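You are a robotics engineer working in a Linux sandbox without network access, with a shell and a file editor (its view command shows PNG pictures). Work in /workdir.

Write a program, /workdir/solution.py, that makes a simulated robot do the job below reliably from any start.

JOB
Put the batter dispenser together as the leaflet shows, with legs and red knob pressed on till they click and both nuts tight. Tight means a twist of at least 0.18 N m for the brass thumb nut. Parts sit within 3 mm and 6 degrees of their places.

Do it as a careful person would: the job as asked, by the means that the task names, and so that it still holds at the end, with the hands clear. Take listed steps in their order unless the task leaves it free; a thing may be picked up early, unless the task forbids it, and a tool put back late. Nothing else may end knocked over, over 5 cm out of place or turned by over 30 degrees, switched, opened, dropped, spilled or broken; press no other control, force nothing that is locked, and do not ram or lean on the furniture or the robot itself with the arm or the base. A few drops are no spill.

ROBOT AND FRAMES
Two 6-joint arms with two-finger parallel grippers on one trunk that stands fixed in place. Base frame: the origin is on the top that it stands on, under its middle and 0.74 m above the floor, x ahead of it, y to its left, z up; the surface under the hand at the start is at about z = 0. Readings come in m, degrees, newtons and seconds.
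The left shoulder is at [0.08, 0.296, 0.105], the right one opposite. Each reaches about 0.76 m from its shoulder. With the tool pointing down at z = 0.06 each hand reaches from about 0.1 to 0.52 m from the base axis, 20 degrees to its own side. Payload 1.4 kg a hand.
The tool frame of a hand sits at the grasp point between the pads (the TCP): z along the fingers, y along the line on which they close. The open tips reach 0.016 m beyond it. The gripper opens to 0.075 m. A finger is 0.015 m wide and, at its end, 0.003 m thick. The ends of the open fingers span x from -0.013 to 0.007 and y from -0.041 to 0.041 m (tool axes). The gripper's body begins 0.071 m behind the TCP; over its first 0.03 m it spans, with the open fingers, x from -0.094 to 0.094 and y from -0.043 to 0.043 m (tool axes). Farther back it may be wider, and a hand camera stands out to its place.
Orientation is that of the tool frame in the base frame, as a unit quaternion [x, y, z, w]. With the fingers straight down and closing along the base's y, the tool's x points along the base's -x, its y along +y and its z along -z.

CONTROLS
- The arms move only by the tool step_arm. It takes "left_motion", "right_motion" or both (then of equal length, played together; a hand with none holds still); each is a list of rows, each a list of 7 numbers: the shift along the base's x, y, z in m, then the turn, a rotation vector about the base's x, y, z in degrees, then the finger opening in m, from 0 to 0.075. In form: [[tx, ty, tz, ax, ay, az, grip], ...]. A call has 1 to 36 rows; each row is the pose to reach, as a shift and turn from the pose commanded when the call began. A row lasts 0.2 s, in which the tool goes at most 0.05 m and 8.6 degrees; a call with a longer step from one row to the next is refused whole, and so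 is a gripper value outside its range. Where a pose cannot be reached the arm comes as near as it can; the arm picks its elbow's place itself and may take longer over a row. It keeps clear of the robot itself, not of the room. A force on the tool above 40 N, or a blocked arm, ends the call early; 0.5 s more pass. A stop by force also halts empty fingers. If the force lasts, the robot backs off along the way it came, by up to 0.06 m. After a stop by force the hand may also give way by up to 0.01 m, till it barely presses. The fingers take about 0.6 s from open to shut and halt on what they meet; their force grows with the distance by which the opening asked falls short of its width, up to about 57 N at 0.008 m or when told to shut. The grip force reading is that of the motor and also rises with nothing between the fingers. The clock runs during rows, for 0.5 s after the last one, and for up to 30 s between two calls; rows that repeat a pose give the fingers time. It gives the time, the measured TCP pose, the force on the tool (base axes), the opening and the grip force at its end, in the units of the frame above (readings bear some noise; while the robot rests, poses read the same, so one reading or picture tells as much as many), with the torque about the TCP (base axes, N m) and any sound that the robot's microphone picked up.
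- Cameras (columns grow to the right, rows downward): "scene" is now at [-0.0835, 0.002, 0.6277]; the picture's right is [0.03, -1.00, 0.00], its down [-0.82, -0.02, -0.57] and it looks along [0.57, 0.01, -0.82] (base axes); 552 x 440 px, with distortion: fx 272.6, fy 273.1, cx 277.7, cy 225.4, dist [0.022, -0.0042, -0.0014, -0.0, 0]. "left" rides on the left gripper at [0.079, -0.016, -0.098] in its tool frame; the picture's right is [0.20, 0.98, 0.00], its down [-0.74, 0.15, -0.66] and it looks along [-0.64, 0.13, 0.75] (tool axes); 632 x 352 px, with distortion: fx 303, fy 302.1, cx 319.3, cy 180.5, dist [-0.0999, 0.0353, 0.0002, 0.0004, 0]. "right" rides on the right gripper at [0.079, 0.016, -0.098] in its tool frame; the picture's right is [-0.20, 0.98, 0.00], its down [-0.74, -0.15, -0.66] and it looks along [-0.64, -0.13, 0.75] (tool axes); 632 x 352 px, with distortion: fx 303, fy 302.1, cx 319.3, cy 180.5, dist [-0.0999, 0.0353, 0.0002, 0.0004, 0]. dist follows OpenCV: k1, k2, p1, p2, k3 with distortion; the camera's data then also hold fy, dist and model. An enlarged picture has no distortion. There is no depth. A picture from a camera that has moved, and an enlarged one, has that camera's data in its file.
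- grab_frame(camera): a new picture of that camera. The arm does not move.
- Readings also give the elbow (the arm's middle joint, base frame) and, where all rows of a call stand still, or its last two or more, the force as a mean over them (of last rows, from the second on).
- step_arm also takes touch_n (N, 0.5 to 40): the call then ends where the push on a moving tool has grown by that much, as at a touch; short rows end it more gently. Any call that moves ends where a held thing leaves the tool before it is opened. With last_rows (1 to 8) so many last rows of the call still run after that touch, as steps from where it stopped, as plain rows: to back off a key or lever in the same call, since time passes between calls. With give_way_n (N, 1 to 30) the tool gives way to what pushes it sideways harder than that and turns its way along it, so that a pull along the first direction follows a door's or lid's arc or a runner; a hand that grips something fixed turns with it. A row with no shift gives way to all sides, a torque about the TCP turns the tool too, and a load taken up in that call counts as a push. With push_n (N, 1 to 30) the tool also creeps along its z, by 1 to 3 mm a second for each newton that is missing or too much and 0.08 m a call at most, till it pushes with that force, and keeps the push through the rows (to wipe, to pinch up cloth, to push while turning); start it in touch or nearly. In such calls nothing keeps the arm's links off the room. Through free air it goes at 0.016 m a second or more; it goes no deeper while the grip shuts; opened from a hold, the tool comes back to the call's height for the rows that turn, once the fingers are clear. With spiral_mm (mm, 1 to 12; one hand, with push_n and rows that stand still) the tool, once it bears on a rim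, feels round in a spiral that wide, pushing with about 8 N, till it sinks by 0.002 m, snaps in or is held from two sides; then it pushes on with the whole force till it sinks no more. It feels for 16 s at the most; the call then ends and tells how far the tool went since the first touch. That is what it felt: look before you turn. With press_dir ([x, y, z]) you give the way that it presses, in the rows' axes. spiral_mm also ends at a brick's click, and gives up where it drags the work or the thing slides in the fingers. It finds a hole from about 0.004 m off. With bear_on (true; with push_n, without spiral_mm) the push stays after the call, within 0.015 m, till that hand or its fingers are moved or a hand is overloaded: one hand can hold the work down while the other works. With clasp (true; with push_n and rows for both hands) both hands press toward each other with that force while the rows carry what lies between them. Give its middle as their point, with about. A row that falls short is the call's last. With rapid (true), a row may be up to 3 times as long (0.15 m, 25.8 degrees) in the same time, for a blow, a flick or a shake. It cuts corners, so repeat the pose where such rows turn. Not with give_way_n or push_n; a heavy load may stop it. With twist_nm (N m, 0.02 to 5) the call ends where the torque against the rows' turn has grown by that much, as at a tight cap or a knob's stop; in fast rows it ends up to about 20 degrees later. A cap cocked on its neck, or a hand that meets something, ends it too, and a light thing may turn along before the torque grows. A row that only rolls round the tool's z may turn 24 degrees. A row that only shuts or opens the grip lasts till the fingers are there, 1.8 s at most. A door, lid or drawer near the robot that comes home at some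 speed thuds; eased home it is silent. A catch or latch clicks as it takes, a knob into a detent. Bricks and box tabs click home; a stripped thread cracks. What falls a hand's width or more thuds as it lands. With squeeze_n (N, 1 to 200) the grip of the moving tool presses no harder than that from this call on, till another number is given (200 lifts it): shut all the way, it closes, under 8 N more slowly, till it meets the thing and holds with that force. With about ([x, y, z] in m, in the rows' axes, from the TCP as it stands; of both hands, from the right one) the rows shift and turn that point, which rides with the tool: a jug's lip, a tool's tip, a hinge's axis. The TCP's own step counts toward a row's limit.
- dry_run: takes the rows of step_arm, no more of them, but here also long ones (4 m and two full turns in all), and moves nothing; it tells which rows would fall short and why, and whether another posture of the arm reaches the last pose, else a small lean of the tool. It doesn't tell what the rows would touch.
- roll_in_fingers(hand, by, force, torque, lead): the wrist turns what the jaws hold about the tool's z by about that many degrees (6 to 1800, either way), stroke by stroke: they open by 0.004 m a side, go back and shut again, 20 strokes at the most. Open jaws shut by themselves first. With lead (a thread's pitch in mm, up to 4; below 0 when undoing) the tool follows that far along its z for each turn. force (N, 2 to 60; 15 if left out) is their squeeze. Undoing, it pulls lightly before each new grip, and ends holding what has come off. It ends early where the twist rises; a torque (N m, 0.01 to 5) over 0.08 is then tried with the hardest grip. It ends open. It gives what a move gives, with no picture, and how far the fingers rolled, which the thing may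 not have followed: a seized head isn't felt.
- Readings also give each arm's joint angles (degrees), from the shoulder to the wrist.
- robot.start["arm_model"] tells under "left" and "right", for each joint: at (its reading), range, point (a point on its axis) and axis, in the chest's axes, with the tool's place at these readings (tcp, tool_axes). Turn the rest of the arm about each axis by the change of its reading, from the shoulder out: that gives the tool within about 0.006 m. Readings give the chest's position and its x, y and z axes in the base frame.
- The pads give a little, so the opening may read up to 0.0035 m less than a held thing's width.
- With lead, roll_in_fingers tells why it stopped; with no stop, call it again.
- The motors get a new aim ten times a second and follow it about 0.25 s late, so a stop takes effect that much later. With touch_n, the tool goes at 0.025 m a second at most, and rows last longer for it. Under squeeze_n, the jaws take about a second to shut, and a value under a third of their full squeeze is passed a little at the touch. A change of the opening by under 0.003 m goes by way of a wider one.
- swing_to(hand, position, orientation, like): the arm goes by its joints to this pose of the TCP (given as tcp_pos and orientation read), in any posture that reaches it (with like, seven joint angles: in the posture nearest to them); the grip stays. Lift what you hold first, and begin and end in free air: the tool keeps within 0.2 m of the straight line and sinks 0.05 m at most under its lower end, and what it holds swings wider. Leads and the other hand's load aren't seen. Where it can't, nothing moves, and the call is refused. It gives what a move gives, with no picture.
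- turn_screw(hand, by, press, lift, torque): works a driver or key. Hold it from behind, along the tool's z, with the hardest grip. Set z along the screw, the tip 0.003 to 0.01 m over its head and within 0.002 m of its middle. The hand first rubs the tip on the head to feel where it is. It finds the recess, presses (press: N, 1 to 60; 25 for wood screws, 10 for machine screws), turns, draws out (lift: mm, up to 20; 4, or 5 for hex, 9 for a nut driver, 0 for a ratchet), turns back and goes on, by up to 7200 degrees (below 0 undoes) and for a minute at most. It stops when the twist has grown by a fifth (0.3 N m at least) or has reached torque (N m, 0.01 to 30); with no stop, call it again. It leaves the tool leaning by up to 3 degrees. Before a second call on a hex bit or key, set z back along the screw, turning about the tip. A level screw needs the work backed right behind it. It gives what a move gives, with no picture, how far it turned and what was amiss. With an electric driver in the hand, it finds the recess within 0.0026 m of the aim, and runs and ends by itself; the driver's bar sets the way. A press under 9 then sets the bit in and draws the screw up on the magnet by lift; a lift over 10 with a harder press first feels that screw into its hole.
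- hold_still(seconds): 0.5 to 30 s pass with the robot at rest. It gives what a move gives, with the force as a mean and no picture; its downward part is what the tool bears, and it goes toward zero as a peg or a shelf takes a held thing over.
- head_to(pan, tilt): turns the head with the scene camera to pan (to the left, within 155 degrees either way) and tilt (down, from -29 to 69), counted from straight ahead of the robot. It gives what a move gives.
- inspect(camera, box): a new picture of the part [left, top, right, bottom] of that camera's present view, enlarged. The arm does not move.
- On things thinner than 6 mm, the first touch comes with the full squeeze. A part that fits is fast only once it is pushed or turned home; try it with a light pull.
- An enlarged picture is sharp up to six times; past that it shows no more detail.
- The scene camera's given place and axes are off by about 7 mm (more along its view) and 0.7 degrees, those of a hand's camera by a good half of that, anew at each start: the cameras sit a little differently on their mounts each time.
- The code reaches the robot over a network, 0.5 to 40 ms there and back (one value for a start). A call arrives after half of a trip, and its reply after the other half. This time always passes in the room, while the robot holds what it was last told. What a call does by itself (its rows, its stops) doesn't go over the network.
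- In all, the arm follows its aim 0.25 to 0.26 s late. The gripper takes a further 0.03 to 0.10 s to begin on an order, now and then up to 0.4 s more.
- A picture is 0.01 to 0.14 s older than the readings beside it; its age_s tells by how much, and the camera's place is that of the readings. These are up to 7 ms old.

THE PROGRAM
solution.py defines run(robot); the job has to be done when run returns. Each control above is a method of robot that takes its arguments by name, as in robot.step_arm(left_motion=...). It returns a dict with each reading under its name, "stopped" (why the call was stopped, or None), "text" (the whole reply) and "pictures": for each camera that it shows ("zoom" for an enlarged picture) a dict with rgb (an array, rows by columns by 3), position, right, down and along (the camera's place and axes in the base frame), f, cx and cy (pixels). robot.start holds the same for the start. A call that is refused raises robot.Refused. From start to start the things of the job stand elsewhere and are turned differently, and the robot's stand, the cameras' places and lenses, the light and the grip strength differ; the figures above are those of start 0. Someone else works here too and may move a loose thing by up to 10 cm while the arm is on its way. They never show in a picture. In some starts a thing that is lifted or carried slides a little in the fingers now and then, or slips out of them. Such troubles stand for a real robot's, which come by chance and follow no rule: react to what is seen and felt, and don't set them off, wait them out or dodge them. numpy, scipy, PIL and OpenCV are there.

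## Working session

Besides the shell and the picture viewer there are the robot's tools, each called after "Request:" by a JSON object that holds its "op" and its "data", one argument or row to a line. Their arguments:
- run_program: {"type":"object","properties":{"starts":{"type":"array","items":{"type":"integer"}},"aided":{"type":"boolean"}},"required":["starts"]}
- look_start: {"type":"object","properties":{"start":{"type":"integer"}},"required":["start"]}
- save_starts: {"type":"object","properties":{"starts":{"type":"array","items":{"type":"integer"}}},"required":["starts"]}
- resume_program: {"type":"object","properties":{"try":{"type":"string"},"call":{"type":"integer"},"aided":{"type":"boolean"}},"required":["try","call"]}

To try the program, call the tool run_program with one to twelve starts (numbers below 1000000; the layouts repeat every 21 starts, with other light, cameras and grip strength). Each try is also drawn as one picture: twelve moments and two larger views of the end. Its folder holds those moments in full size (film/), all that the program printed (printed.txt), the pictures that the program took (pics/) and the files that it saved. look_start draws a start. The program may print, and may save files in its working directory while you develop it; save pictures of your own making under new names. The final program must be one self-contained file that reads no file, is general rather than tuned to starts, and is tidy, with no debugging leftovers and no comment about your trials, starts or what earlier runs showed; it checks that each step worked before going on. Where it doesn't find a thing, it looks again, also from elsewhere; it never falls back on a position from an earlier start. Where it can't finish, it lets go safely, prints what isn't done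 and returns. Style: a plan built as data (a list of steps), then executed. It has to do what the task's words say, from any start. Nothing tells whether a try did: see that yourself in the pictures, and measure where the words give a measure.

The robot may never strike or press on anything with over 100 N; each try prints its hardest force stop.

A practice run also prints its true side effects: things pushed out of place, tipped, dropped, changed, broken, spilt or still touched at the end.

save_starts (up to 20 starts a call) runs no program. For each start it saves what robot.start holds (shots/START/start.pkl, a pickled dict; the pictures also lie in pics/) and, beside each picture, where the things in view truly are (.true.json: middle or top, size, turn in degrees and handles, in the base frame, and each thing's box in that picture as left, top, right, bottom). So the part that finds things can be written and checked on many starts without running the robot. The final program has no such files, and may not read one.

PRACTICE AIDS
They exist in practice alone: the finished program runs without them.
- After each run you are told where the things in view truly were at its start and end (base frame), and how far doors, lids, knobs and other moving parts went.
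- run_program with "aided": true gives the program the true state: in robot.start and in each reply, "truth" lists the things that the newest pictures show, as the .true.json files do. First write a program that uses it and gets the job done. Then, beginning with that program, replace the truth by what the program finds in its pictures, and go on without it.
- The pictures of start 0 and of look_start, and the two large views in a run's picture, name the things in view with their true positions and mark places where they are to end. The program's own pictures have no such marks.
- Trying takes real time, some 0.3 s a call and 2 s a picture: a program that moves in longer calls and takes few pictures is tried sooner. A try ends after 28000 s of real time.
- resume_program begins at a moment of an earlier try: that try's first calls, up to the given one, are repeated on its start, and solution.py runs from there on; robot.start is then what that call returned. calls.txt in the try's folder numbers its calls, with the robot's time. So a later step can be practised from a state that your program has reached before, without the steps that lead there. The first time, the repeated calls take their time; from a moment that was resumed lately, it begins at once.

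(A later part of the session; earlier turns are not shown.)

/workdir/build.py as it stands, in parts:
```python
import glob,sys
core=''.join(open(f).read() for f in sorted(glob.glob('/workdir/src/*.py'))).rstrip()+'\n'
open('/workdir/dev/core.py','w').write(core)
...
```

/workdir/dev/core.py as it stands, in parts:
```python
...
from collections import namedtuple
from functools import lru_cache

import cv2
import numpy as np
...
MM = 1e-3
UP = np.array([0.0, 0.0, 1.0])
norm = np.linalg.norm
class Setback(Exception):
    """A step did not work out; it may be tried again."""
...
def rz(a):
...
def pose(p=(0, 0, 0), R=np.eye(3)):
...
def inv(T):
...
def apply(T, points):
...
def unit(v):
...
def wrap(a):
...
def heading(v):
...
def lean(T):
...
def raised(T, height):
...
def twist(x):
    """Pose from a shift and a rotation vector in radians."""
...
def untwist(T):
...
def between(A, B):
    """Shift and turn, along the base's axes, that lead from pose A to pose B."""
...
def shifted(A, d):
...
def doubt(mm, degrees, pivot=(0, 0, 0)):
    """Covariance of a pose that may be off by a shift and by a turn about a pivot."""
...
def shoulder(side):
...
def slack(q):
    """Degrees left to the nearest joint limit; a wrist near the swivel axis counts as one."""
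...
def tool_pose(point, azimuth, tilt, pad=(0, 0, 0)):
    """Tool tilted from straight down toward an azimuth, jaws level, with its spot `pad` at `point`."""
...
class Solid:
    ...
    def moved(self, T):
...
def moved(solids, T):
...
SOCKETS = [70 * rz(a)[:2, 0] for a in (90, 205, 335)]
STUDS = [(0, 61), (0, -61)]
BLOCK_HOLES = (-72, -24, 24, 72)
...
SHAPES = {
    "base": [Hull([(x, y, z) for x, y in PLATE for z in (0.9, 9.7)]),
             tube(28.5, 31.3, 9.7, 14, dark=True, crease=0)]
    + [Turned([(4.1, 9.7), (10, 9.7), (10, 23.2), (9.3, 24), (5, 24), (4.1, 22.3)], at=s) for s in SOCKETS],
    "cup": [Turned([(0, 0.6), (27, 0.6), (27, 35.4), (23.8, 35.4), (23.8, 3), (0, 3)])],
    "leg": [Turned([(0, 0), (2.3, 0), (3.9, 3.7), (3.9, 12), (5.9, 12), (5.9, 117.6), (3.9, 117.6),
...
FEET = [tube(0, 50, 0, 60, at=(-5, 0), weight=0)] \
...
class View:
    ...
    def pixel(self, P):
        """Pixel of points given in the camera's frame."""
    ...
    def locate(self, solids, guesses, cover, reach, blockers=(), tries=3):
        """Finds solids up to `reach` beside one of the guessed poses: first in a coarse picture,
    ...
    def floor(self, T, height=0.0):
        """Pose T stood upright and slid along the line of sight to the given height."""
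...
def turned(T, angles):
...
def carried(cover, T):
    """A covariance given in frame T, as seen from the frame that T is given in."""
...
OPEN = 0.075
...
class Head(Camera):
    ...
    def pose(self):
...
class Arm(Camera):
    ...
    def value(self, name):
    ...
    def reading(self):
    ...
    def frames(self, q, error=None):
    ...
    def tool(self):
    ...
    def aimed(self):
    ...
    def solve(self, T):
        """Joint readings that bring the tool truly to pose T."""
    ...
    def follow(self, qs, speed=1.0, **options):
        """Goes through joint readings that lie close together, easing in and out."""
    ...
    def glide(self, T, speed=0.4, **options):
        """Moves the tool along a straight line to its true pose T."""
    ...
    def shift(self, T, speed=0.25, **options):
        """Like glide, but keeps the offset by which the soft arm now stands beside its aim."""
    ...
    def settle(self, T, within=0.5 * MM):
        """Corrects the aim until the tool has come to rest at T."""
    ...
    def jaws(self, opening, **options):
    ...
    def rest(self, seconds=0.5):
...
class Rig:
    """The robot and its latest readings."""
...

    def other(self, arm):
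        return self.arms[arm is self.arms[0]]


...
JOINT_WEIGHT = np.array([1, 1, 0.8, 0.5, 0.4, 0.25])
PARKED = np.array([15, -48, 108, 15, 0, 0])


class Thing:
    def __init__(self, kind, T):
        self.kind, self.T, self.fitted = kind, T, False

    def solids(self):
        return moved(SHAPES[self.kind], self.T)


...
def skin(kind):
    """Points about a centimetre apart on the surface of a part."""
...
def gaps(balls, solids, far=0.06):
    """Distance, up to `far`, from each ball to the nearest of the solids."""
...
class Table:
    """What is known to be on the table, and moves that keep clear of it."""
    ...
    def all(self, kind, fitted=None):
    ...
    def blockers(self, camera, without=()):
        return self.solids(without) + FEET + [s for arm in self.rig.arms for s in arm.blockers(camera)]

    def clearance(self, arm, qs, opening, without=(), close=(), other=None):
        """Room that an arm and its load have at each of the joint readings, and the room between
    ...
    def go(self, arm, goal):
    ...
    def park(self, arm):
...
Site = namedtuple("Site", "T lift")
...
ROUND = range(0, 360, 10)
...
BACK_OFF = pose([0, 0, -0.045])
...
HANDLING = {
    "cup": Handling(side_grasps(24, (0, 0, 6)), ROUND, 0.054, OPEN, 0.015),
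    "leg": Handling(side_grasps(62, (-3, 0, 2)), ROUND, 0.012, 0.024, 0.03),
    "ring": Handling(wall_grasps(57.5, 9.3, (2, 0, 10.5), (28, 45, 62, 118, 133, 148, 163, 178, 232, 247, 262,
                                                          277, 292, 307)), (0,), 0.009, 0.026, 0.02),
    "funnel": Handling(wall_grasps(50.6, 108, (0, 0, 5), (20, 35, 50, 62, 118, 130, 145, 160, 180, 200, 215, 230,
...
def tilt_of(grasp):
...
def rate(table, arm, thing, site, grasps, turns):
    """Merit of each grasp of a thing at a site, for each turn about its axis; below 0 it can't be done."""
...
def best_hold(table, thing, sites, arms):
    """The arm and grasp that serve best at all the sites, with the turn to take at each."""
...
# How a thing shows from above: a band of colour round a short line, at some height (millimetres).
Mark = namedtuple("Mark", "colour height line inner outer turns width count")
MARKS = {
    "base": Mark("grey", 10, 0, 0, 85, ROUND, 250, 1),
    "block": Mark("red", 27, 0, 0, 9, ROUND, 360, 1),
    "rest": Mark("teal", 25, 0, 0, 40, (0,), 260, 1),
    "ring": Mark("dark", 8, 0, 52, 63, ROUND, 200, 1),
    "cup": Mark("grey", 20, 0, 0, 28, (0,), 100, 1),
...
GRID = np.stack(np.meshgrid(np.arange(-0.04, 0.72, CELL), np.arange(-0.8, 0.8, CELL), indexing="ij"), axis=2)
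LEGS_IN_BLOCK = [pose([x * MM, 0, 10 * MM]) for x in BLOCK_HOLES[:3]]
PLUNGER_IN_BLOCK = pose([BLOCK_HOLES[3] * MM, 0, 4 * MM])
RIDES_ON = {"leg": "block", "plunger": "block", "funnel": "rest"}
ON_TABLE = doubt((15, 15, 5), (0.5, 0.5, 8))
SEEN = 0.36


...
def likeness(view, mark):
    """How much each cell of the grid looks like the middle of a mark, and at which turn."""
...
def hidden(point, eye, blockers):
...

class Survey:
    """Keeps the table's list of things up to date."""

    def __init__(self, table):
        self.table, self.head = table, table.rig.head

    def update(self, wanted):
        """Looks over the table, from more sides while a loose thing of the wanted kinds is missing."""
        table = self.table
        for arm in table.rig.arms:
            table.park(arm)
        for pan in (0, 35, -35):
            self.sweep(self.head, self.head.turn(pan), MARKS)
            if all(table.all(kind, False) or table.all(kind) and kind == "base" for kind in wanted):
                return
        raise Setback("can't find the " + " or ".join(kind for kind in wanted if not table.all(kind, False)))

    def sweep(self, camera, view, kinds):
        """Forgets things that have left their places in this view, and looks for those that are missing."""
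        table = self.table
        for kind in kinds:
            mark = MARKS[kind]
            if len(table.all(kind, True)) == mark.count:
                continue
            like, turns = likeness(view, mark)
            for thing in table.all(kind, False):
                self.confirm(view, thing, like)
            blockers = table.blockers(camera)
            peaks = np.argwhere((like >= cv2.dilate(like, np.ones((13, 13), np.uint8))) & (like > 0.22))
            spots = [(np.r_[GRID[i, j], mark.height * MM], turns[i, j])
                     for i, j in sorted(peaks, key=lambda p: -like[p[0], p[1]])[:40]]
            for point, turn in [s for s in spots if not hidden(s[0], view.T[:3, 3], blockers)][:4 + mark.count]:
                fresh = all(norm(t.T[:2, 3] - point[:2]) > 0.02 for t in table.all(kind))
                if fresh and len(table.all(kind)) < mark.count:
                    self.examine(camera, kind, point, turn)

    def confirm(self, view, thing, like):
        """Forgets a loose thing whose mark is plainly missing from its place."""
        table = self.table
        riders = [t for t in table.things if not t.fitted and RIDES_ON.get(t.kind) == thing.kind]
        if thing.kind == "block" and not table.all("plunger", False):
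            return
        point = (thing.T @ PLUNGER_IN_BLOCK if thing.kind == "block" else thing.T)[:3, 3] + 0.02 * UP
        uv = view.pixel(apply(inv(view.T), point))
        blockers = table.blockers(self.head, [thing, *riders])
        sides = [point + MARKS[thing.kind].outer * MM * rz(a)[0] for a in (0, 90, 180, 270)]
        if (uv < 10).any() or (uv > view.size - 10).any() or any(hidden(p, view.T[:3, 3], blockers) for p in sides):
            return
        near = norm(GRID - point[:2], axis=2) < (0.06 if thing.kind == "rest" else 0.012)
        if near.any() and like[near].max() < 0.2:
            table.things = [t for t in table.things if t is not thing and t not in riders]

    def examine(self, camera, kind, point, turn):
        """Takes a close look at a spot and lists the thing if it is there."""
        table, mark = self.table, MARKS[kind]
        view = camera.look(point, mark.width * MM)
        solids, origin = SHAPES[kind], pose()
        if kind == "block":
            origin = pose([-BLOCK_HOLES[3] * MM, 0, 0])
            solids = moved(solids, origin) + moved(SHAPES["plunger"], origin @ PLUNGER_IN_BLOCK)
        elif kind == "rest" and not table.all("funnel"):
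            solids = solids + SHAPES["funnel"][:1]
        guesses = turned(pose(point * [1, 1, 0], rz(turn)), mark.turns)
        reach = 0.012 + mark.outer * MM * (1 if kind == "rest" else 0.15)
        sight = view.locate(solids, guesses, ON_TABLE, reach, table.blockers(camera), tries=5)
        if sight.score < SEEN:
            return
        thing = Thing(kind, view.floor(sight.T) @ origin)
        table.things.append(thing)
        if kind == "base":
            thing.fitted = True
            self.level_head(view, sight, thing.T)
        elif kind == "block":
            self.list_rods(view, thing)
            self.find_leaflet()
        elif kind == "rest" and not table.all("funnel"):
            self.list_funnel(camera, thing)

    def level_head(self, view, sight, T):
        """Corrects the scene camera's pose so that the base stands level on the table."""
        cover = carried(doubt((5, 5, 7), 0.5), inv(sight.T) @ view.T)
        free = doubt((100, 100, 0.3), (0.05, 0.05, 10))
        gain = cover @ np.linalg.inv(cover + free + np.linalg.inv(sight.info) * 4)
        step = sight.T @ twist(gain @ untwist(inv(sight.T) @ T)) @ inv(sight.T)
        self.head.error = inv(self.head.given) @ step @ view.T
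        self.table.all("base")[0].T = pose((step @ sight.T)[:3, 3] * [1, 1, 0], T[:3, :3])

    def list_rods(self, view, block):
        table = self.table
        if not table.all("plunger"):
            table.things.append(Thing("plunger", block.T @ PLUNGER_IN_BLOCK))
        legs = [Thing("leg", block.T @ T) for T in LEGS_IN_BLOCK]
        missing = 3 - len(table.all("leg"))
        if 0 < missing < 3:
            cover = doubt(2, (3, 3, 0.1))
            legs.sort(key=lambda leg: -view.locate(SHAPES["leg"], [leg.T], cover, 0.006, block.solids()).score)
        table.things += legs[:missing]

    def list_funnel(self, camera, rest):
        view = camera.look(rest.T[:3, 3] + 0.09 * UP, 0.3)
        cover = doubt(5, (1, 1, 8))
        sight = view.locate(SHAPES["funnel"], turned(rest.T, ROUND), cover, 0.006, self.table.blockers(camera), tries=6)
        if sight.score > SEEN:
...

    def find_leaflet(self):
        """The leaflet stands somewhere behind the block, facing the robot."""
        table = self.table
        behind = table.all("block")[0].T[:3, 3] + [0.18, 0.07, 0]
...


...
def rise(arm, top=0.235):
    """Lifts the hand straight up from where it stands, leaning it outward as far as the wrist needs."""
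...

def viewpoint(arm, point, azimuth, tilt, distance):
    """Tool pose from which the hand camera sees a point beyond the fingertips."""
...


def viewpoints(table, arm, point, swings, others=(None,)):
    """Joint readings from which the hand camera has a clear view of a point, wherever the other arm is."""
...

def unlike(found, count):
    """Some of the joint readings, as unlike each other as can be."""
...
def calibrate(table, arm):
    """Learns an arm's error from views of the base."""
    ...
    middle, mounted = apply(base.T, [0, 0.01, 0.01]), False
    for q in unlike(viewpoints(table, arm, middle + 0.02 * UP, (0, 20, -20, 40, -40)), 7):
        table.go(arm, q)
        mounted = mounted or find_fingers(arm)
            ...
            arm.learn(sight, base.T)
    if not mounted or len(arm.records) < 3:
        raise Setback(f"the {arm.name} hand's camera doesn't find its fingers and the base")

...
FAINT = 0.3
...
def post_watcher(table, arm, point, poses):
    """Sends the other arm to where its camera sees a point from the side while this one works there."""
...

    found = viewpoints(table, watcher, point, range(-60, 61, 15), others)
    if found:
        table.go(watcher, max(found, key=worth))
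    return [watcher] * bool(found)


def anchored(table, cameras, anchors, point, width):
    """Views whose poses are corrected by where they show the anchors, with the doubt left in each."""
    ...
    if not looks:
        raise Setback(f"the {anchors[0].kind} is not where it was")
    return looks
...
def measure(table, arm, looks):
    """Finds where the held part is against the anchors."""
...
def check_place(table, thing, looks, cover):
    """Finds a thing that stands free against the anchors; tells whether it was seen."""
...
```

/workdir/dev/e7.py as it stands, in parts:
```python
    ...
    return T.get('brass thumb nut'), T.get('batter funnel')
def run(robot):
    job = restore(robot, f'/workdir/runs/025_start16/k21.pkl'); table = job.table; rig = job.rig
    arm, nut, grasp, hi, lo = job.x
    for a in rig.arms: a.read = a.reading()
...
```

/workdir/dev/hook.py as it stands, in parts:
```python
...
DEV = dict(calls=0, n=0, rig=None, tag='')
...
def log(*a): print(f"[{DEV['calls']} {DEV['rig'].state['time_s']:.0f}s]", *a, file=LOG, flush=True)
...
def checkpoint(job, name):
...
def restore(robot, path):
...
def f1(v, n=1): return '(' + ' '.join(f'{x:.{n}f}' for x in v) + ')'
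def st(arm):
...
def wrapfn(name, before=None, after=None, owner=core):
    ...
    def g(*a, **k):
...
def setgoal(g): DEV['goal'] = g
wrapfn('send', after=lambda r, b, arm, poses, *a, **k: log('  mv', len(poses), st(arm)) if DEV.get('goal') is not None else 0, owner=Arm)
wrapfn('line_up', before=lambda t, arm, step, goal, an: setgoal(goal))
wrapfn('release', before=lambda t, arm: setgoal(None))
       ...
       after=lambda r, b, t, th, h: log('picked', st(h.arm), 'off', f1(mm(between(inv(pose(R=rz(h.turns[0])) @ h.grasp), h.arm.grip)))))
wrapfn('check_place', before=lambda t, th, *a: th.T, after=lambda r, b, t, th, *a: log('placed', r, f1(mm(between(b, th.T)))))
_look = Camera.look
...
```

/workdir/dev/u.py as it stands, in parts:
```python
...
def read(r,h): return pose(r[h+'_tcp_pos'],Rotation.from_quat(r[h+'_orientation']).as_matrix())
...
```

```bash
cd /workdir
python3 - <<'EOF'
import re
def sub(f,a,b,n=1):
    s=open('src/'+f).read(); assert a in s,(f,a); open('src/'+f,'w').write(s.replace(a,b,n))
sub('50_table.py','''class Thing:
    def __init__(self, kind, T):
        self.kind, self.T, self.fitted = kind, T, False
''','''class Thing:
    """Something at pose T; it is not `sure` while it has been missed there and not yet found again."""

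    def __init__(self, kind, T, fitted=False):
        self.kind, self.T, self.fitted, self.sure = kind, T, fitted, True
''')
sub('50_table.py','''        return self.solids(without) + FEET + [s for arm in self.rig.arms for s in arm.blockers(camera)]
''','''        without = [*without, *(t for t in self.things if not t.sure)]
        return self.solids(without) + FEET + [s for arm in self.rig.arms for s in arm.blockers(camera)]

    def group(self, thing):
        """A thing that stands on the table, followed by those that it carries."""
        held = [arm.held for arm in self.rig.arms]
        carrier = {t: "base" if t.fitted else RIDES_ON.get(t.kind) for t in self.things if t not in held}
        foot = next(iter(self.all(carrier.get(thing))), thing)
        return [foot] + [t for t in carrier if carrier[t] == foot.kind and t is not foot]

    def miss(self, thing):
        for t in self.group(thing):
            t.sure = False
        return Setback(f"the {thing.kind} is not where it was")
''')
sub('50_table.py','PARKED = np.array([15, -48, 108, 15, 0, 0])\n','PARKED = np.array([15, -48, 108, 15, 0, 0])\nRIDES_ON = {"leg": "block", "plunger": "block", "funnel": "rest"}\n')
sub('70_survey.py','RIDES_ON = {"leg": "block", "plunger": "block", "funnel": "rest"}\n','COUNT = {"leg": 3, "nut": 2}\n')
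s=open('src/70_survey.py').read()
s=s.replace('turns width count")','turns width")')
s=re.sub(r'(Mark\(".*), [12]\),',r'\1),',s)
s=s[:s.index('class Survey:')]+'''class Survey:
    """Keeps the table's list of things up to date."""

    def __init__(self, table):
        self.table, self.head = table, table.rig.head

    def missing(self, kinds):
        return [kind for kind in kinds if sum(t.sure for t in self.table.all(kind)) < COUNT.get(kind, 1)]

    def glance(self):
        self.sweep(self.head, self.head.turn(0))

    def update(self, wanted):
        """Looks over the table, and with the hands' cameras too while some of the wanted things are missing."""
        table = self.table
        for arm in table.rig.arms:
            table.park(arm)
        for pan in (0, 35, -35):
            self.sweep(self.head, self.head.turn(pan))
            if not self.missing([*MARKS, *wanted]):
                return
        for arm in table.rig.arms:
            for x, y in SEARCH_POINTS:
                point = np.array([x, y * arm.side, 0.02])
                if arm.records and self.missing(wanted):
                    found = (q for q in viewpoints(arm, point, (0, 30, -30), distances=(0.45, 0.36))
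                             if has_view(table, arm, q, point))
                    table.go(arm, next(found, arm.q()))
                    self.sweep(arm, arm.look(point, 9))
            table.park(arm)

    def sweep(self, camera, view):
        """Notes which things have left their places in this view, and looks for those that are missing."""
        table = self.table
        for kind, mark in MARKS.items():
            standing = [t for t in table.all(kind, False) if t.sure and all(t is not a.held for a in table.rig.arms)]
            if not standing and not self.missing([kind]):
                continue
            like, turns = likeness(view, mark)
            for thing in standing if camera is self.head else ():
                self.confirm(view, thing, like)
            blockers = table.blockers(camera)
            peaks = np.argwhere((like >= cv2.dilate(like, np.ones((13, 13), np.uint8))) & (like > 0.22))
            spots = [(np.r_[GRID[i, j], mark.height * MM], turns[i, j])
                     for i, j in sorted(peaks, key=lambda p: -like[p[0], p[1]])[:40]]
            for point, turn in [s for s in spots if not hidden(s[0], view.T[:3, 3], blockers)][:6]:
                if self.missing([kind]) and all(norm(t.T[:2, 3] - point[:2]) > 0.02 for t in table.all(kind) if t.sure):
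                    self.examine(camera, kind, point, turn)

    def confirm(self, view, thing, like):
        """Notes that a loose thing has gone if its mark is plainly missing from its place."""
        table = self.table
        group = table.group(thing)
        if thing.kind == "block" and not any(t.kind == "plunger" for t in group):
            return
        point = (thing.T @ PLUNGER_IN_BLOCK if thing.kind == "block" else thing.T)[:3, 3] + 0.02 * UP
        uv = view.pixel(apply(inv(view.T), point))
        blockers = table.blockers(self.head, group)
        sides = [point + MARKS[thing.kind].outer * MM * rz(a)[0] for a in (0, 90, 180, 270)]
        if (uv < 10).any() or (uv > view.size - 10).any() or any(hidden(p, view.T[:3, 3], blockers) for p in sides):
            return
        near = norm(GRID - point[:2], axis=2) < (0.06 if thing.kind == "rest" else 0.012)
        if near.any() and like[near].max() < 0.2:
            table.miss(thing)

    def examine(self, camera, kind, point, turn):
        """Takes a close look at a spot and lists the thing if it is there."""
        table, mark = self.table, MARKS[kind]
        view = camera.look(point, mark.width * MM)
        gone = sorted((t for t in table.all(kind) if not t.sure), key=lambda t: norm(t.T[:3, 3] - point))
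        group = table.group(gone[0]) if gone else [Thing(kind, pose(), kind == "base")]
        thing, origin = group[0], pose([-BLOCK_HOLES[3] * MM * (kind == "block"), 0, 0])
        solids = [s.moved(inv(thing.T)) for t in group if t.kind != "funnel" or t.fitted for s in t.solids()]
        if kind == "block" and not gone:
            solids += moved(SHAPES["plunger"], PLUNGER_IN_BLOCK)
        elif kind == "rest" and not table.all("funnel", True):
            solids += SHAPES["funnel"][:1]
        guesses = turned(pose(point * [1, 1, 0], rz(turn)), mark.turns)
        reach = 0.012 + mark.outer * MM * (1 if kind == "rest" else 0.15)
        sight = view.locate(moved(solids, origin), guesses, ON_TABLE, reach, table.blockers(camera), tries=5)
        if sight.score < SEEN:
            return
        move = view.floor(sight.T) @ origin @ inv(thing.T)
        for t in group:
            t.T, t.sure = move @ t.T, True
        if not gone:
            table.things.append(thing)
        if kind == "base" and not gone:
            self.level_head(view, sight, thing.T)
        elif kind == "block" and not gone:
            table.things += [Thing("plunger", thing.T @ PLUNGER_IN_BLOCK)]
            table.things += [Thing("leg", thing.T @ T) for T in LEGS_IN_BLOCK]
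            self.find_leaflet()
        elif kind == "rest" and (len(group) > 1 or not table.all("funnel")):
            self.find_funnel(camera, thing)

    def level_head(self, view, sight, T):
        """Corrects the scene camera's pose so that the base stands level on the table."""
        cover = carried(doubt((5, 5, 7), 0.5), inv(sight.T) @ view.T)
        free = doubt((100, 100, 0.3), (0.05, 0.05, 10))
        gain = cover @ np.linalg.inv(cover + free + np.linalg.inv(sight.info) * 4)
        step = sight.T @ twist(gain @ untwist(inv(sight.T) @ T)) @ inv(sight.T)
        self.head.error = inv(self.head.given) @ step @ view.T
        self.table.all("base")[0].T = pose((step @ sight.T)[:3, 3] * [1, 1, 0], T[:3, :3])

    def find_funnel(self, camera, rest):
        """Finds which way the funnel is turned on its rest."""
        table = self.table
        table.things = [t for t in table.things if t.kind != "funnel"]
        view = camera.look(rest.T[:3, 3] + 0.09 * UP, 0.3)
        cover = doubt(5, (1, 1, 8))
        sight = view.locate(SHAPES["funnel"], turned(rest.T, ROUND), cover, 0.006, table.blockers(camera), tries=6)
        rest.sure = sight.score > SEEN
        if rest.sure:
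            table.things.append(Thing("funnel", pose(rest.T[:3, 3], rz(heading(sight.T[:3, 0])))))

'''+s[s.index('    def find_leaflet'):]
s=s.replace('SEEN = 0.36\n','SEARCH_POINTS = [(0.15, 0.5), (0.4, 0.6), (0.55, 0.35), (0.3, 0.3), (0.55, 0.08), (0.3, 0.05), (0.15, 0.12)]\nSEEN = 0.36\n')
open('src/70_survey.py','w').write(s)

s=open('src/75_calibrate.py').read()
a,b=s.index('def viewpoint('),s.index('def unlike')
s=s[:a]+'''def viewpoints(arm, point, swings, rolls=(0,), distances=(0.23, 0.28, 0.34, 0.42)):
    """Joint readings from which the hand camera looks past the fingertips at a point."""
    out, ray = heading(point - shoulder(arm.side)), unit([-0.45, 0.1 * arm.side, 0.89])
    for roll, swing, tilt, distance in product(rolls, swings, (8, 20, 32, 44), distances):
        R = tool_pose(point, out + swing, tilt)[:3, :3] @ Rotation.from_rotvec(roll * ray, degrees=True).as_matrix()
        q = arm.solve(pose(point - R @ (arm.mount[:3, 3] + distance * ray), R))
        if slack(q) > 8:
            yield q


def has_view(table, arm, q, point, others=(None,)):
    """Whether an arm is in the clear at q and sees a point, wherever the other arm is."""
    other = table.rig.other(arm)
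    blockers = table.solids([other.held]) + FEET + other.blockers(arm)
    return not hidden(point, (arm.frames(q)[3] @ arm.mount)[:3, 3], blockers) \\
        and all(table.clearance(arm, [q], OPEN, other=other)[0][0] > 0.05 for other in others)


'''+s[b:]
s=s.replace('''    for q in unlike(viewpoints(table, arm, middle + 0.02 * UP, (0, 20, -20, 40, -40)), 7):
''','''    arm.records, arm.error, over = [], np.zeros(9), middle + 0.02 * UP
    found = [q for q in viewpoints(arm, over, (0, 20, -20, 40, -40), distances=(0.23, 0.28, 0.34))
             if has_view(table, arm, q, over)]
    for q in unlike(found, 7):
''')
s=s.replace('''    if not mounted or len(arm.records) < 3:
''','''    table.park(arm)
    view = table.rig.head.look(middle, 0.25)
    sight = view.locate(SHAPES["base"], [base.T], ON_TABLE, 0.012, table.blockers(table.rig.head, [base]))
    if sight.score < SEEN or norm(between(base.T, view.floor(sight.T)) / [2 * MM, 2 * MM, 1, 1, 1, 1.5]) > 1:
        arm.records = []
        raise table.miss(base)
    if not mounted or len(arm.records) < 3:
        arm.records = []
''')
open('src/75_calibrate.py','w').write(s)
sub('10_geometry.py','from functools import lru_cache\n','from functools import lru_cache\nfrom itertools import product\n')
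sub('78_measure.py','''    found = viewpoints(table, watcher, point, range(-60, 61, 15), others)
    if found:
        table.go(watcher, max(found, key=worth))
    return [watcher] * bool(found)
''','''    found = sorted(viewpoints(watcher, point, range(-90, 91, 15), (0, 35, -35, 70, -70)), key=worth, reverse=True)
    for q in found[:60]:
        if has_view(table, watcher, q, point, others):
            table.go(watcher, q)
            return [watcher]
    return []
''')
sub('78_measure.py','''        raise Setback(f"the {anchors[0].kind} is not where it was")''','''        raise table.miss(anchors[0])''')
EOF
cat > src/80_skills.py <<'EOF'
# ---------------------------------------------------------------- taking and leaving parts

ROUND_PARTS = ("cup", "leg", "plunger", "nut", "knob")
VIEW_WIDTH = {"cup": 0.09, "leg": 0.2, "ring": 0.16, "funnel": 0.2, "plunger": 0.2, "bar": 0.13, "nut": 0.05,
              "knob": 0.05}


def spot(table, arm, thing, point, mm):
    """Finds a thing with the hand's camera, some `mm` from where it is thought to be."""
    view = arm.look(point, VIEW_WIDTH[thing.kind] + 4 * mm * MM)
    group = [thing] if thing.fitted else table.group(thing)
    solids = [s.moved(inv(thing.T)) for t in group for s in t.solids()]
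    turn = 0.1 if len(group) == 1 and thing.kind in ROUND_PARTS else mm / 2
    cover = doubt((mm, mm, 0.6 * mm), (0.5, 0.5, turn))
    sight = view.locate(solids, [thing.T], cover, 3 * mm * MM, table.blockers(arm, group), 5)
    if sight.score > FAINT:
        level = thing.T if thing.fitted else shifted(thing.T, between(thing.T, sight.T) * [1, 1, 0, 0, 0, 1])
        arm.local, move = level @ inv(sight.T) @ arm.local, level @ inv(thing.T)
        for t in group:
            t.T = move @ t.T
    return sight.score > FAINT


def holds(arm, kind):
    width = arm.value("gripper_width")
    return abs(width - HANDLING[kind].width) < 0.004 and width > 0.0012


def backed(T, distance):
    return T @ pose(-distance * UP)


def hover(table, arm, thing, grasp):
    """Takes the open hand to where it has a grasp straight ahead."""
    arm.opening, far = HANDLING[thing.kind].opening, 0.045
    while far < 0.13:
        q = arm.solve(backed(thing.T @ grasp, far + 0.015))
        if slack(q) < 5 or table.clearance(arm, [q], arm.opening, [thing])[0][0] < 0.012:
            break
        far += 0.015
    table.reach(arm, backed(thing.T @ grasp, far))


def close_in(table, arm, thing, grasp):
    """Brings the open fingers round a thing by sight."""
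    for mm, backs in ((7, (0.04,)), (4, (0.02, 0.008)), (2, (0.003, 0)), (1.5, ())):
        if not spot(table, arm, thing, (thing.T @ grasp)[:3, 3], mm) and backs:
            raise table.miss(thing)
        for back in backs:
            arm.shift(backed(thing.T @ grasp, back))
    arm.settle(thing.T @ grasp, 1.2 * MM)


def take(table, arm, thing, grasp):
    """Grips a thing and lifts it."""
    handling = HANDLING[thing.kind]
    arm.jaws(0.0)
    if not holds(arm, thing.kind):
        arm.jaws(handling.opening)
        arm.shift(arm.tool() @ BACK_OFF)
        raise table.miss(thing)
    off = untwist(inv(arm.tool()) @ thing.T @ grasp)
    arm.held, arm.grip = thing, twist(off * [1, 0, 1, 0, 1, 0]) @ inv(grasp)
    arm.shift(raised(arm.tool(), handling.lift + 0.006))


def release(arm):
    thing = arm.held
    thing.T = arm.tool() @ arm.grip
    arm.jaws(HANDLING[thing.kind].opening)
    arm.held = None
    arm.shift(arm.tool() @ BACK_OFF)


def height(arm, goal):
    return (arm.tool() @ arm.grip)[2, 3] - goal[2, 3]


def line_up(table, arm, goal, entry, look):
    """Brings the held part down until it is about to enter its place, measuring on the way."""
    for clear in ((0.02, 0.012, 0.008), (0.004, 0.002)):
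        if height(arm, goal) < entry + 0.012 and clear[-1] > 0.005:
            continue
        if not measure(table, arm, look()):
            raise Setback(f"the {arm.held.kind} is not seen in the hand")
        for gap in clear:
            if height(arm, goal) > entry + gap or gap < 0.01:
                arm.shift(raised(goal, entry + gap) @ inv(arm.grip))
    for _ in range(3):
        off = between(arm.tool() @ arm.grip, goal)
        if norm(off[:2]) > 0.8 * MM:
            arm.shift(raised(goal, height(arm, goal)) @ inv(arm.grip))


def press(arm, goal, clicks):
    """Lowers the held part into its place, and presses harder while it has not come home."""
    start, way = arm.aimed(), height(arm, goal)
    arm.rig.heard = ""
    for beyond in (0.004, 0.01, 0.018, 0.028, 0.04):
        arm.glide(raised(start, -way - beyond), 0.1)
        left = height(arm, goal)
        if arm.rig.clicked() or not clicks and left < 1.5 * MM:
            return True
        if beyond > 0.005 and (left > 0.005 or not clicks):
            return left < 3 * MM
    return False


def relax(arm):
    """Takes the push off the tool."""
    arm.glide(raised(arm.tool(), -MM))


# ---------------------------------------------------------------- screwing a nut down

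TIGHT = 0.3
THREAD = 6.4 * MM
MOST_TURNS = 10


def widest_swing(table, nut):
    """The arm and grasp that can turn a nut farthest in one stroke, and the angle of that stroke."""
    options, grasps = [], HANDLING["nut"].grasps
    for arm in table.rig.arms:
        turns = heading(nut.T[:3, 3] - shoulder(arm.side)) + np.arange(90, -91, -6)
        for grasp, merits in zip(grasps, rate(table, arm, nut, Site(nut.T, 0.004), grasps, turns)):
            for run in np.split(np.arange(len(turns)), np.flatnonzero(merits < 0.3)):
                run = turns[run[merits[run] >= 0.3]]
                if len(run) > 4:
                    options.append((arm, pose(R=rz(run[0])) @ grasp, run[0] - run[-1], tilt_of(grasp)))
    if not options:
        raise Setback("no room to turn the nut")
    return max(options, key=lambda o: o[2] - 0.4 * o[3])[:3]


def screw_down(table, arm, nut, grasp, swing):
    """Turns a nut stroke by stroke, the tilted hand swinging round its axis, until two strokes in a
    row meet the twist of a tight nut. The fingers stand open round the nut before and after."""
    axis, drift = arm.aimed() @ inv(grasp), np.zeros(3)

    def stroke(first, last, sink=0.0, **options):
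        shares = np.linspace(first, last, 2 + int(20 * abs(last - first)))
        poses = [pose(k * drift - sink * UP) @ axis @ pose(R=rz(-k * swing)) @ grasp for k in shares]
        return arm.follow([arm.solve(T) for T in poses], 0.8 if sink else 1.0, **options)

    def offset():
        between_pads = pose((arm.tool() @ inv(grasp))[:3, 3])
        view = arm.look(between_pads[:3, 3] + 0.006 * UP, 0.06)
        sight = view.locate(SHAPES["nut"], [between_pads], doubt(3, 0.3), 0.01, table.blockers(arm, [nut]))
        if sight.score < FAINT:
            raise Setback("the nut is not between the fingers")
        return sight.T[:3, 3] - between_pads[:3, 3]

    stroke(0, 1)
    drift = offset()
    stroke(1, 0)
    torques, tight = [], 0
    for _ in range(int(MOST_TURNS * 360 / swing)):
        off = offset()
        axis = pose(0.8 * off) @ axis
        if norm(off) > 1.2 * MM:
            stroke(0, 0)
        arm.jaws(0.0)
        if not holds(arm, "nut"):
            raise Setback("the fingers have missed the nut")
        stopped = stroke(0, 1, 1.5 * MM, twist_nm=TIGHT)
        torques.append(arm.value("ft_torque")[2])
        tight = tight + 1 if stopped or torques[-1] - min(np.median(torques), 0.15) > TIGHT else 0
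        share = np.clip(-wrap(heading((inv(axis) @ arm.tool() @ inv(grasp))[:3, 0])) / swing, 0, 1) if stopped else 1
        arm.jaws(HANDLING["nut"].opening)
        if tight == 2:
            return
        stroke(share, 0)
    raise Setback("the nut doesn't get tight")


EOF
cat > src/90_plan.py <<'EOF'
# ---------------------------------------------------------------- the job

# Where the parts belong, in the base's frame (millimetres, and a turn), and how each is set there:
# the part that it sits on, the heights over its place at which it meets that part and from which it
# is lowered, the parts to aim by, and the width and height of the view that shows them.
PLACES = {
    "base": [(0, 0, 0, 0)], "cup": [(0, 0, 10, 0)], "leg": [(*s, 12, 0) for s in SOCKETS],
    "ring": [(0, 0, 129.4, 0)], "funnel": [(0, 0, 66, 0)], "plunger": [(0, 0, 70, 0)], "bar": [(0, 0, 181, 90)],
    "nut": [(*s, 191 + THREAD / MM, 0) for s in STUDS], "knob": [(0, 0, 207.6, 0)],
}
Seat = namedtuple("Seat", "on entries drop anchors width lift clicks")
SEATS = {
    "cup": Seat("base", (0.005,), 0.025, ("base",), 0.17, 0.005, False),
    "leg": Seat("base", (0.012,), 0.035, ("base", "cup"), 0.15, 0.022, True),
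    "ring": Seat("base", (0.012,), 0.035, ("base", "cup", "leg"), 0.24, -0.018, False),
    "funnel": Seat("ring", (0.015,), 0.085, ("ring",), 0.22, 0.085, False),
    "plunger": Seat("funnel", (0.019,), 0.125, ("funnel",), 0.2, 0.11, False),
    "bar": Seat("funnel", (0.038, 0.023), 0.055, ("funnel", "plunger"), 0.17, 0.018, False),
    "nut": Seat("funnel", (0.006,), 0.026, ("funnel", "plunger", "bar"), 0.1, -0.002, False),
    "knob": Seat("plunger", (0.01,), 0.03, ("funnel", "plunger", "bar", "nut"), 0.14, 0.0, True),
}
ON_REST = Seat("rest", (0.015,), 0.09, ("rest",), 0.22, 0.085, False)
FREE_SPOTS = list(product(np.arange(0.14, 0.56, 0.05), np.arange(-0.24, 0.25, 0.06)))
GOOD_HOLD = 0.25


def places(kind):
    return [pose(np.array(p[:3]) * MM, rz(p[3])) for p in PLACES[kind]]


class Job:
    def __init__(self, robot):
        self.rig = Rig(robot)
        self.table = Table(self.rig)
        self.survey = Survey(self.table)

    def get_ready(self):
        for arm in self.rig.arms:
            rise(arm)
        self.survey.update(["base"])
        if self.survey.missing(["base"]):
            raise Setback("can't find the base")
        for arm in self.rig.arms:
            if not arm.records:
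                calibrate(self.table, arm)

    def loose(self, kind):
        """The loose parts of a kind, looked for if need be."""
        self.survey.glance()
        if self.survey.missing(["base", kind]):
            self.survey.update(["base", kind])
        found = [t for t in self.table.all(kind, False) if t.sure]
        if not found or self.survey.missing(["base"]):
            raise Setback(f"can't find the {'base' if found else kind}")
        return found

    def goals(self, kind):
        """The places that are still open for a part."""
        table, on = self.table, SEATS[kind].on
        under = table.all(on, True)[0].T @ inv(places(on)[0])
        goals = [pose((under @ T)[:3, 3], rz(heading((under @ T)[:3, 0]))) for T in places(kind)]
        return [g for g in goals if all(norm(g[:3, 3] - t.T[:3, 3]) > 0.03 for t in table.all(kind, True))]

    @contextmanager
    def foreseeing(self):
        """For the time being, the table holds the dispenser built up to the plunger."""
        table, kinds = self.table, ("leg", "ring", "funnel", "plunger")
        now, base = table.things, table.all("base")[0].T
        table.things = [t for t in now if t.kind not in kinds]
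        table.things += [Thing(kind, base @ T, True) for kind in kinds for T in places(kind)]
        yield
        table.things = now

    def hold_for(self, thing, start, goal=None, drop=None):
        sites = [Site(start, HANDLING[thing.kind].lift)]
        if goal is not None:
            sites.append(Site(goal, drop or SEATS[thing.kind].drop))
        return best_hold(self.table, thing, sites, self.rig.arms)

    def fetch(self, thing, hold):
        table, arm = self.table, hold.arm
        grasp = pose(R=rz(hold.turns[0])) @ hold.grasp
        table.park(self.rig.other(arm))
        hover(table, arm, thing, grasp)
        self.survey.glance()
        close_in(table, arm, thing, grasp)
        take(table, arm, thing, grasp)

    def set_in(self, arm, goal, seat):
        """Carries the held part to its goal, sets it in by sight, and measures where it has come to rest."""
        table, thing = self.table, arm.held
        table.reach(arm, raised(goal, seat.drop) @ inv(arm.grip))
        anchors = [t for kind in seat.anchors for t in table.all(kind, kind != "rest")]
        point, end = goal[:3, 3] + UP * seat.lift, goal @ inv(arm.grip)
        cameras = post_watcher(table, arm, point + 0.006 * UP, [arm.tool(), end, end @ BACK_OFF])

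        def look():
            return anchored(table, cameras + [arm, self.rig.head], anchors, point, seat.width)

        for _ in range(3):
            for entry in seat.entries:
                line_up(table, arm, goal, entry, look)
            home = press(arm, goal, seat.clicks)
            relax(arm)
            if home:
                break
            arm.shift(raised(arm.tool(), seat.entries[0] + 0.018 - height(arm, goal)))
        else:
            raise Setback(f"the {thing.kind} doesn't go home")
        release(arm)
        thing.fitted, thing.T = seat is not ON_REST, goal
        check_place(table, thing, look(), doubt(1, 0.7) if seat.clicks else doubt(1.5, 2))

    def spots(self, thing):
        """Poses in which a part can be left for a while, the roomiest first."""
        table = self.table
        if thing.kind == "funnel":
            poses = turned(table.all("rest")[0].T, range(0, 360, 15))
        else:
            yaws = (0,) if thing.kind in ROUND_PARTS else (0, 45, 90, 135)
            poses = [pose([x, y, 0], rz(yaw)) for x, y in FREE_SPOTS for yaw in yaws]
        points = np.array([apply(T, skin(thing.kind)) for T in poses])
        room = gaps(np.dstack([points, np.zeros(points.shape[:2])]), table.solids(table.group(thing)) + FEET).min(1)
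        room += table.random.uniform(0, 0.01, len(room))
        return [poses[i] for i in np.argsort(-room) if room[i] > 0.025]

    def put_by(self, thing, goal, later=nullcontext):
        """Moves a part to a spot from which it can be taken to its goal; tells whether there is one."""
        table, lift = self.table, HANDLING[thing.kind].lift
        options = []
        with later():
            spots = self.spots(thing)
        for spot in spots[:40]:
            with later():
                second = self.hold_for(thing, spot, goal)
            first = self.hold_for(thing, thing.T, spot, lift) if second.arm else second
            options.append((min(first.merit, second.merit), first, spot))
            if options[-1][0] > 0.6:
                break
        merit, hold, spot = max(options, key=lambda o: o[0], default=(0, None, None))
        if merit > 0:
            self.fetch(thing, hold)
            self.leave(hold.arm, spot @ pose(R=rz(hold.turns[1] - hold.turns[0])))
        return merit > 0

    def leave(self, arm, spot):
        if arm.held.kind == "funnel":
            return self.set_in(arm, spot, ON_REST)
        thing = arm.held
        self.table.reach(arm, raised(spot, 0.025) @ inv(arm.grip))
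        arm.glide(shifted(arm.aimed(), between(arm.tool(), raised(spot, -0.012) @ inv(arm.grip))), 0.1)
        relax(arm)
        release(arm)
        thing.T = pose(thing.T[:3, 3] * [1, 1, 0], rz(heading(thing.T[:3, 0])))

    def make_room(self):
        """Moves small parts that could not be taken up once the dispenser stands beside them."""
        for kind in ("bar", "nut", "knob"):
            for thing in self.loose(kind):
                with self.foreseeing():
                    merit = self.hold_for(thing, thing.T).merit
                if merit < 0.5 and merit < self.hold_for(thing, thing.T).merit - 0.1:
                    self.put_by(thing, None, self.foreseeing)

    def choose(self, kind):
        """The part, hold and goal for the next part of a kind, the farthest goal first."""
        things = self.loose(kind)
        side = np.sign(things[0].T[1, 3])
        goals = sorted(self.goals(kind), key=lambda g: -norm(g[:3, 3] - shoulder(side)))
        options = [(thing, self.hold_for(thing, thing.T, goal), goal)
                   for goal in goals[:1 if kind == "leg" else 2] for thing in things]
        return max(options, key=lambda o: o[1].merit)

    def fit(self, kind):
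        arm = next((arm for arm in self.rig.arms if arm.held), None)
        if arm:
            options = [(rate(self.table, arm, arm.held, Site(goal, SEATS[kind].drop), [inv(arm.grip)], [turn])[0, 0],
                        goal @ pose(R=rz(turn))) for goal in self.goals(kind) for turn in HANDLING[kind].turns]
            merit, goal = max(options, key=lambda o: o[0])
            if merit <= 0:
                raise Setback(f"the {kind} can't be set in as it is held")
            return self.set_in(arm, goal, SEATS[kind])
        thing, hold, goal = self.choose(kind)
        if hold.merit < GOOD_HOLD and kind not in ("leg", "plunger") and self.put_by(thing, goal):
            thing, hold, goal = self.choose(kind)
        if not hold.arm:
            raise Setback(f"no way to carry the {kind}")
        self.fetch(thing, hold)
        self.set_in(hold.arm, goal @ pose(R=rz(hold.turns[1] - hold.turns[0])), SEATS[kind])

    def tighten(self):
        table, base = self.table, self.table.all("base")[0]
        nut = max(table.all("nut", True), key=lambda t: t.T[2, 3])
        nut.T = pose(nut.T[:3, 3])
        arm, grasp, swing = widest_swing(table, nut)
        table.park(self.rig.other(arm))
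        hover(table, arm, nut, grasp)
        close_in(table, arm, nut, grasp)
        try:
            screw_down(table, arm, nut, grasp, swing)
        finally:
            arm.jaws(HANDLING["nut"].opening)
            arm.shift(arm.tool() @ BACK_OFF)
        nut.T[2, 3] = table.all("bar")[0].T[2, 3] + 0.01

    def recover(self):
        for arm in self.rig.arms:
            if arm.held and not holds(arm, arm.held.kind):
                arm.held.sure, arm.held = False, None
        self.survey.update(["base"])

    def finish(self):
        for arm in self.rig.arms:
            self.table.park(arm)


Step = namedtuple("Step", "title action arguments")
PLAN = [
    Step("find the base and calibrate the arms", Job.get_ready, ()),
    Step("set the cup into its seat", Job.fit, ("cup",)),
    Step("clear the room round the base", Job.make_room, ()),
    *[Step(f"press in leg {n}", Job.fit, ("leg",)) for n in (1, 2, 3)],
    Step("lay the ring on the legs", Job.fit, ("ring",)),
    Step("hang the funnel in the ring", Job.fit, ("funnel",)),
    Step("stand the plunger in the funnel", Job.fit, ("plunger",)),
    Step("lay the bar over plunger and studs", Job.fit, ("bar",)),
    Step("set nut 1 on its stud", Job.fit, ("nut",)),
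    Step("tighten nut 1", Job.tighten, ()),
    Step("set nut 2 on its stud", Job.fit, ("nut",)),
    Step("tighten nut 2", Job.tighten, ()),
    Step("press on the knob", Job.fit, ("knob",)),
    Step("take the hands away", Job.finish, ()),
]
ATTEMPTS = 4


def carry_out(job, step):
    """Does a step, looking again and trying anew after a setback; tells whether it got done."""
    for attempt in range(ATTEMPTS):
        try:
            if attempt:
                job.recover()
            step.action(job, *step.arguments)
            return True
        except Setback as setback:
            print(f"{step.title}: {setback}")
    return False


def run(robot):
    job = Job(robot)
    for done, step in enumerate(PLAN):
        if not carry_out(job, step):
            print("Not done:", "; ".join(step.title for step in PLAN[done:]))
            return
    print("The dispenser is assembled.")
EOF
python3 - <<'EOF'
def sub(f,a,b,n=1):
    s=open('/workdir/'+f).read(); assert a in s,(f,a); open('/workdir/'+f,'w').write(s.replace(a,b,n))
sub('src/10_geometry.py','from functools','from contextlib import contextmanager, nullcontext\nfrom functools')
sub('src/40_robot.py','''    def other(self, arm):''','''    def clicked(self):
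        return "snap" in self.heard or "click" in self.heard

    def other(self, arm):''')
s=open('/workdir/dev/hook.py').read()
a,b=s.index("wrapfn('line_up'"),s.index("wrapfn('check_place'")
s=s[:a]+'''wrapfn('line_up', before=lambda t, arm, goal, *a: setgoal(goal))
wrapfn('release', before=lambda arm: setgoal(None))
wrapfn('measure', before=lambda t, arm, *a: arm.grip, after=lambda r, b, t, arm, *a: log('measured', r, st(arm).split('F')[0], 'slid', f1(mm(between(b, arm.grip))), 'local', f1(mm(between(inv(arm.local) @ arm.tool(), arm.tool())))))
wrapfn('fetch', before=lambda j, th, h: log('HOLD', th.kind, f'{h.merit:.2f}', h.arm.name, f'{tilt_of(h.grasp):.0f}', h.turns, f1(th.T[:3, 3] * 1e3, 0)),
       after=lambda r, b, j, th, h: log('picked', st(h.arm), 'off', f1(mm(between(inv(pose(R=rz(h.turns[0])) @ h.grasp), h.arm.grip)))), owner=Job)
wrapfn('put_by', before=lambda j, th, *a: log('PUTBY', th.kind), after=lambda r, b, j, th, *a: log('put by', r, f1(th.T[:3, 3] * 1e3, 0)), owner=Job)
wrapfn('widest_swing', after=lambda r, b, *a: log('SWING', r[0].name, r[2], round(90 - lean(r[1]) + 90)))
wrapfn('miss', before=lambda t, th: log('MISS', th.kind), owner=Table)
wrapfn('follow', after=lambda r, b, arm, *a, **k: log('stroke', r, st(arm)) if 'twist_nm' in k else 0, owner=Arm)
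_init = Setback.__init__
def sinit(self, *a): _init(self, *a); log('SETBACK', *a); setgoal(None)
Setback.__init__ = sinit
'''+s[b:]
s+='''def play(job, first=0, last=99):
    DEV['keep'] = 1; DEV['rig'] = job.rig
    for i, step in list(enumerate(PLAN))[first:last]:
        log('STEP', i, step.title); t0 = time.time()
        if not carry_out(job, step): print('FAILED', i); checkpoint(job, 'fail'); return
        checkpoint(job, f's{i}')
    print('DONE')
def resume(robot, path):
    job = restore(robot, '/workdir/runs/' + path + '.pkl')
    for a in job.rig.arms: a.read = a.reading()
    for t in job.table.things: t.__dict__.setdefault('sure', True)
    return job
'''
open('/workdir/dev/hook.py','w').write(s)
open('/workdir/dev/full.py','w').write('def run(robot):\n    play(Job(robot))\n')
open('/workdir/dev/r.py','w').write("def run(robot):\n    play(resume(robot, '021_start16/s7'), 10)\n")
EOF
python3 build.py hook r && python3 -m pyflakes dev/core.py 2>&1 | head
```

```text
python3.13: No module named pyflakes
```

Request:
{"op": "resume_program", "data": {
  "try": "021_start16",
  "call": 331,
  "aided": true
}}

```text
start 16: the program ran to its end; ended at 631 s after 61 calls; force stops 0; side effects: none; picture: runs/027_start16/film.png
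truly, at the start (base frame, m): dispenser base middle [0.272, 0.068, 0.012], turned 4.0 degrees; drip cup middle [0.344, 0.543, 0.018], turned -35.0 degrees; carrier ring middle [0.246, 0.305, 0.014], turned -60.0 degrees; batter funnel middle [0.421, -0.244, 0.07], turned -90.0 degrees; valve plunger middle [0.433, 0.221, 0.078], turned -88.0 degrees; guide bar middle [0.361, -0.078, 0.005], turned 167.0 degrees; dispenser leg middle [0.428, 0.365, 0.075], turned -88.0 degrees; dispenser leg middle [0.43, 0.317, 0.075], turned -88.0 degrees; dispenser leg middle [0.431, 0.269, 0.075], turned -88.0 degrees; brass thumb nut middle [0.26, -0.158, 0.007], turned -146.0 degrees; brass thumb nut middle [0.281, -0.413, 0.007], turned 140.0 degrees; red plunger knob middle [0.501, -0.012, 0.013], turned 92.0 degrees; drying block middle [0.431, 0.293, 0.011], turned -88.0 degrees; funnel rest middle [0.421, -0.199, 0.038], turned -80.0 degrees; dispenser leaflet middle [0.579, 0.35, 0.133], turned -90.0 degrees
truly, at the end (base frame, m): dispenser base middle [0.272, 0.068, 0.012], turned 4.0 degrees; drip cup middle [0.273, 0.057, 0.028], turned -122.0 degrees; carrier ring middle [0.274, 0.067, 0.144], turned 4.0 degrees; batter funnel middle [0.319, 0.061, 0.137], turned 3.0 degrees; valve plunger middle [0.274, 0.058, 0.146], turned -98.0 degrees; guide bar middle [0.274, 0.058, 0.187], turned -87.0 degrees; dispenser leg middle [0.339, 0.033, 0.077], turned -56.0 degrees; dispenser leg middle [0.212, 0.024, 0.077], turned -147.0 degrees; dispenser leg middle [0.268, 0.128, 0.077], turned -115.0 degrees; brass thumb nut middle [0.26, -0.158, 0.007], turned -146.0 degrees; brass thumb nut middle [0.193, -0.181, 0.007], turned 33.0 degrees; red plunger knob middle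 [0.501, -0.012, 0.013], turned 92.0 degrees; funnel rest middle [0.418, -0.198, 0.038], turned -82.0 degrees; drying block middle [0.43, 0.293, 0.011], turned -88.0 degrees
tighten nut 1: the nut is not where it was
tighten nut 1: the nut is not where it was
tighten nut 1: the nut is not where it was
tighten nut 1: the nut is not where it was
FAILED 11
```

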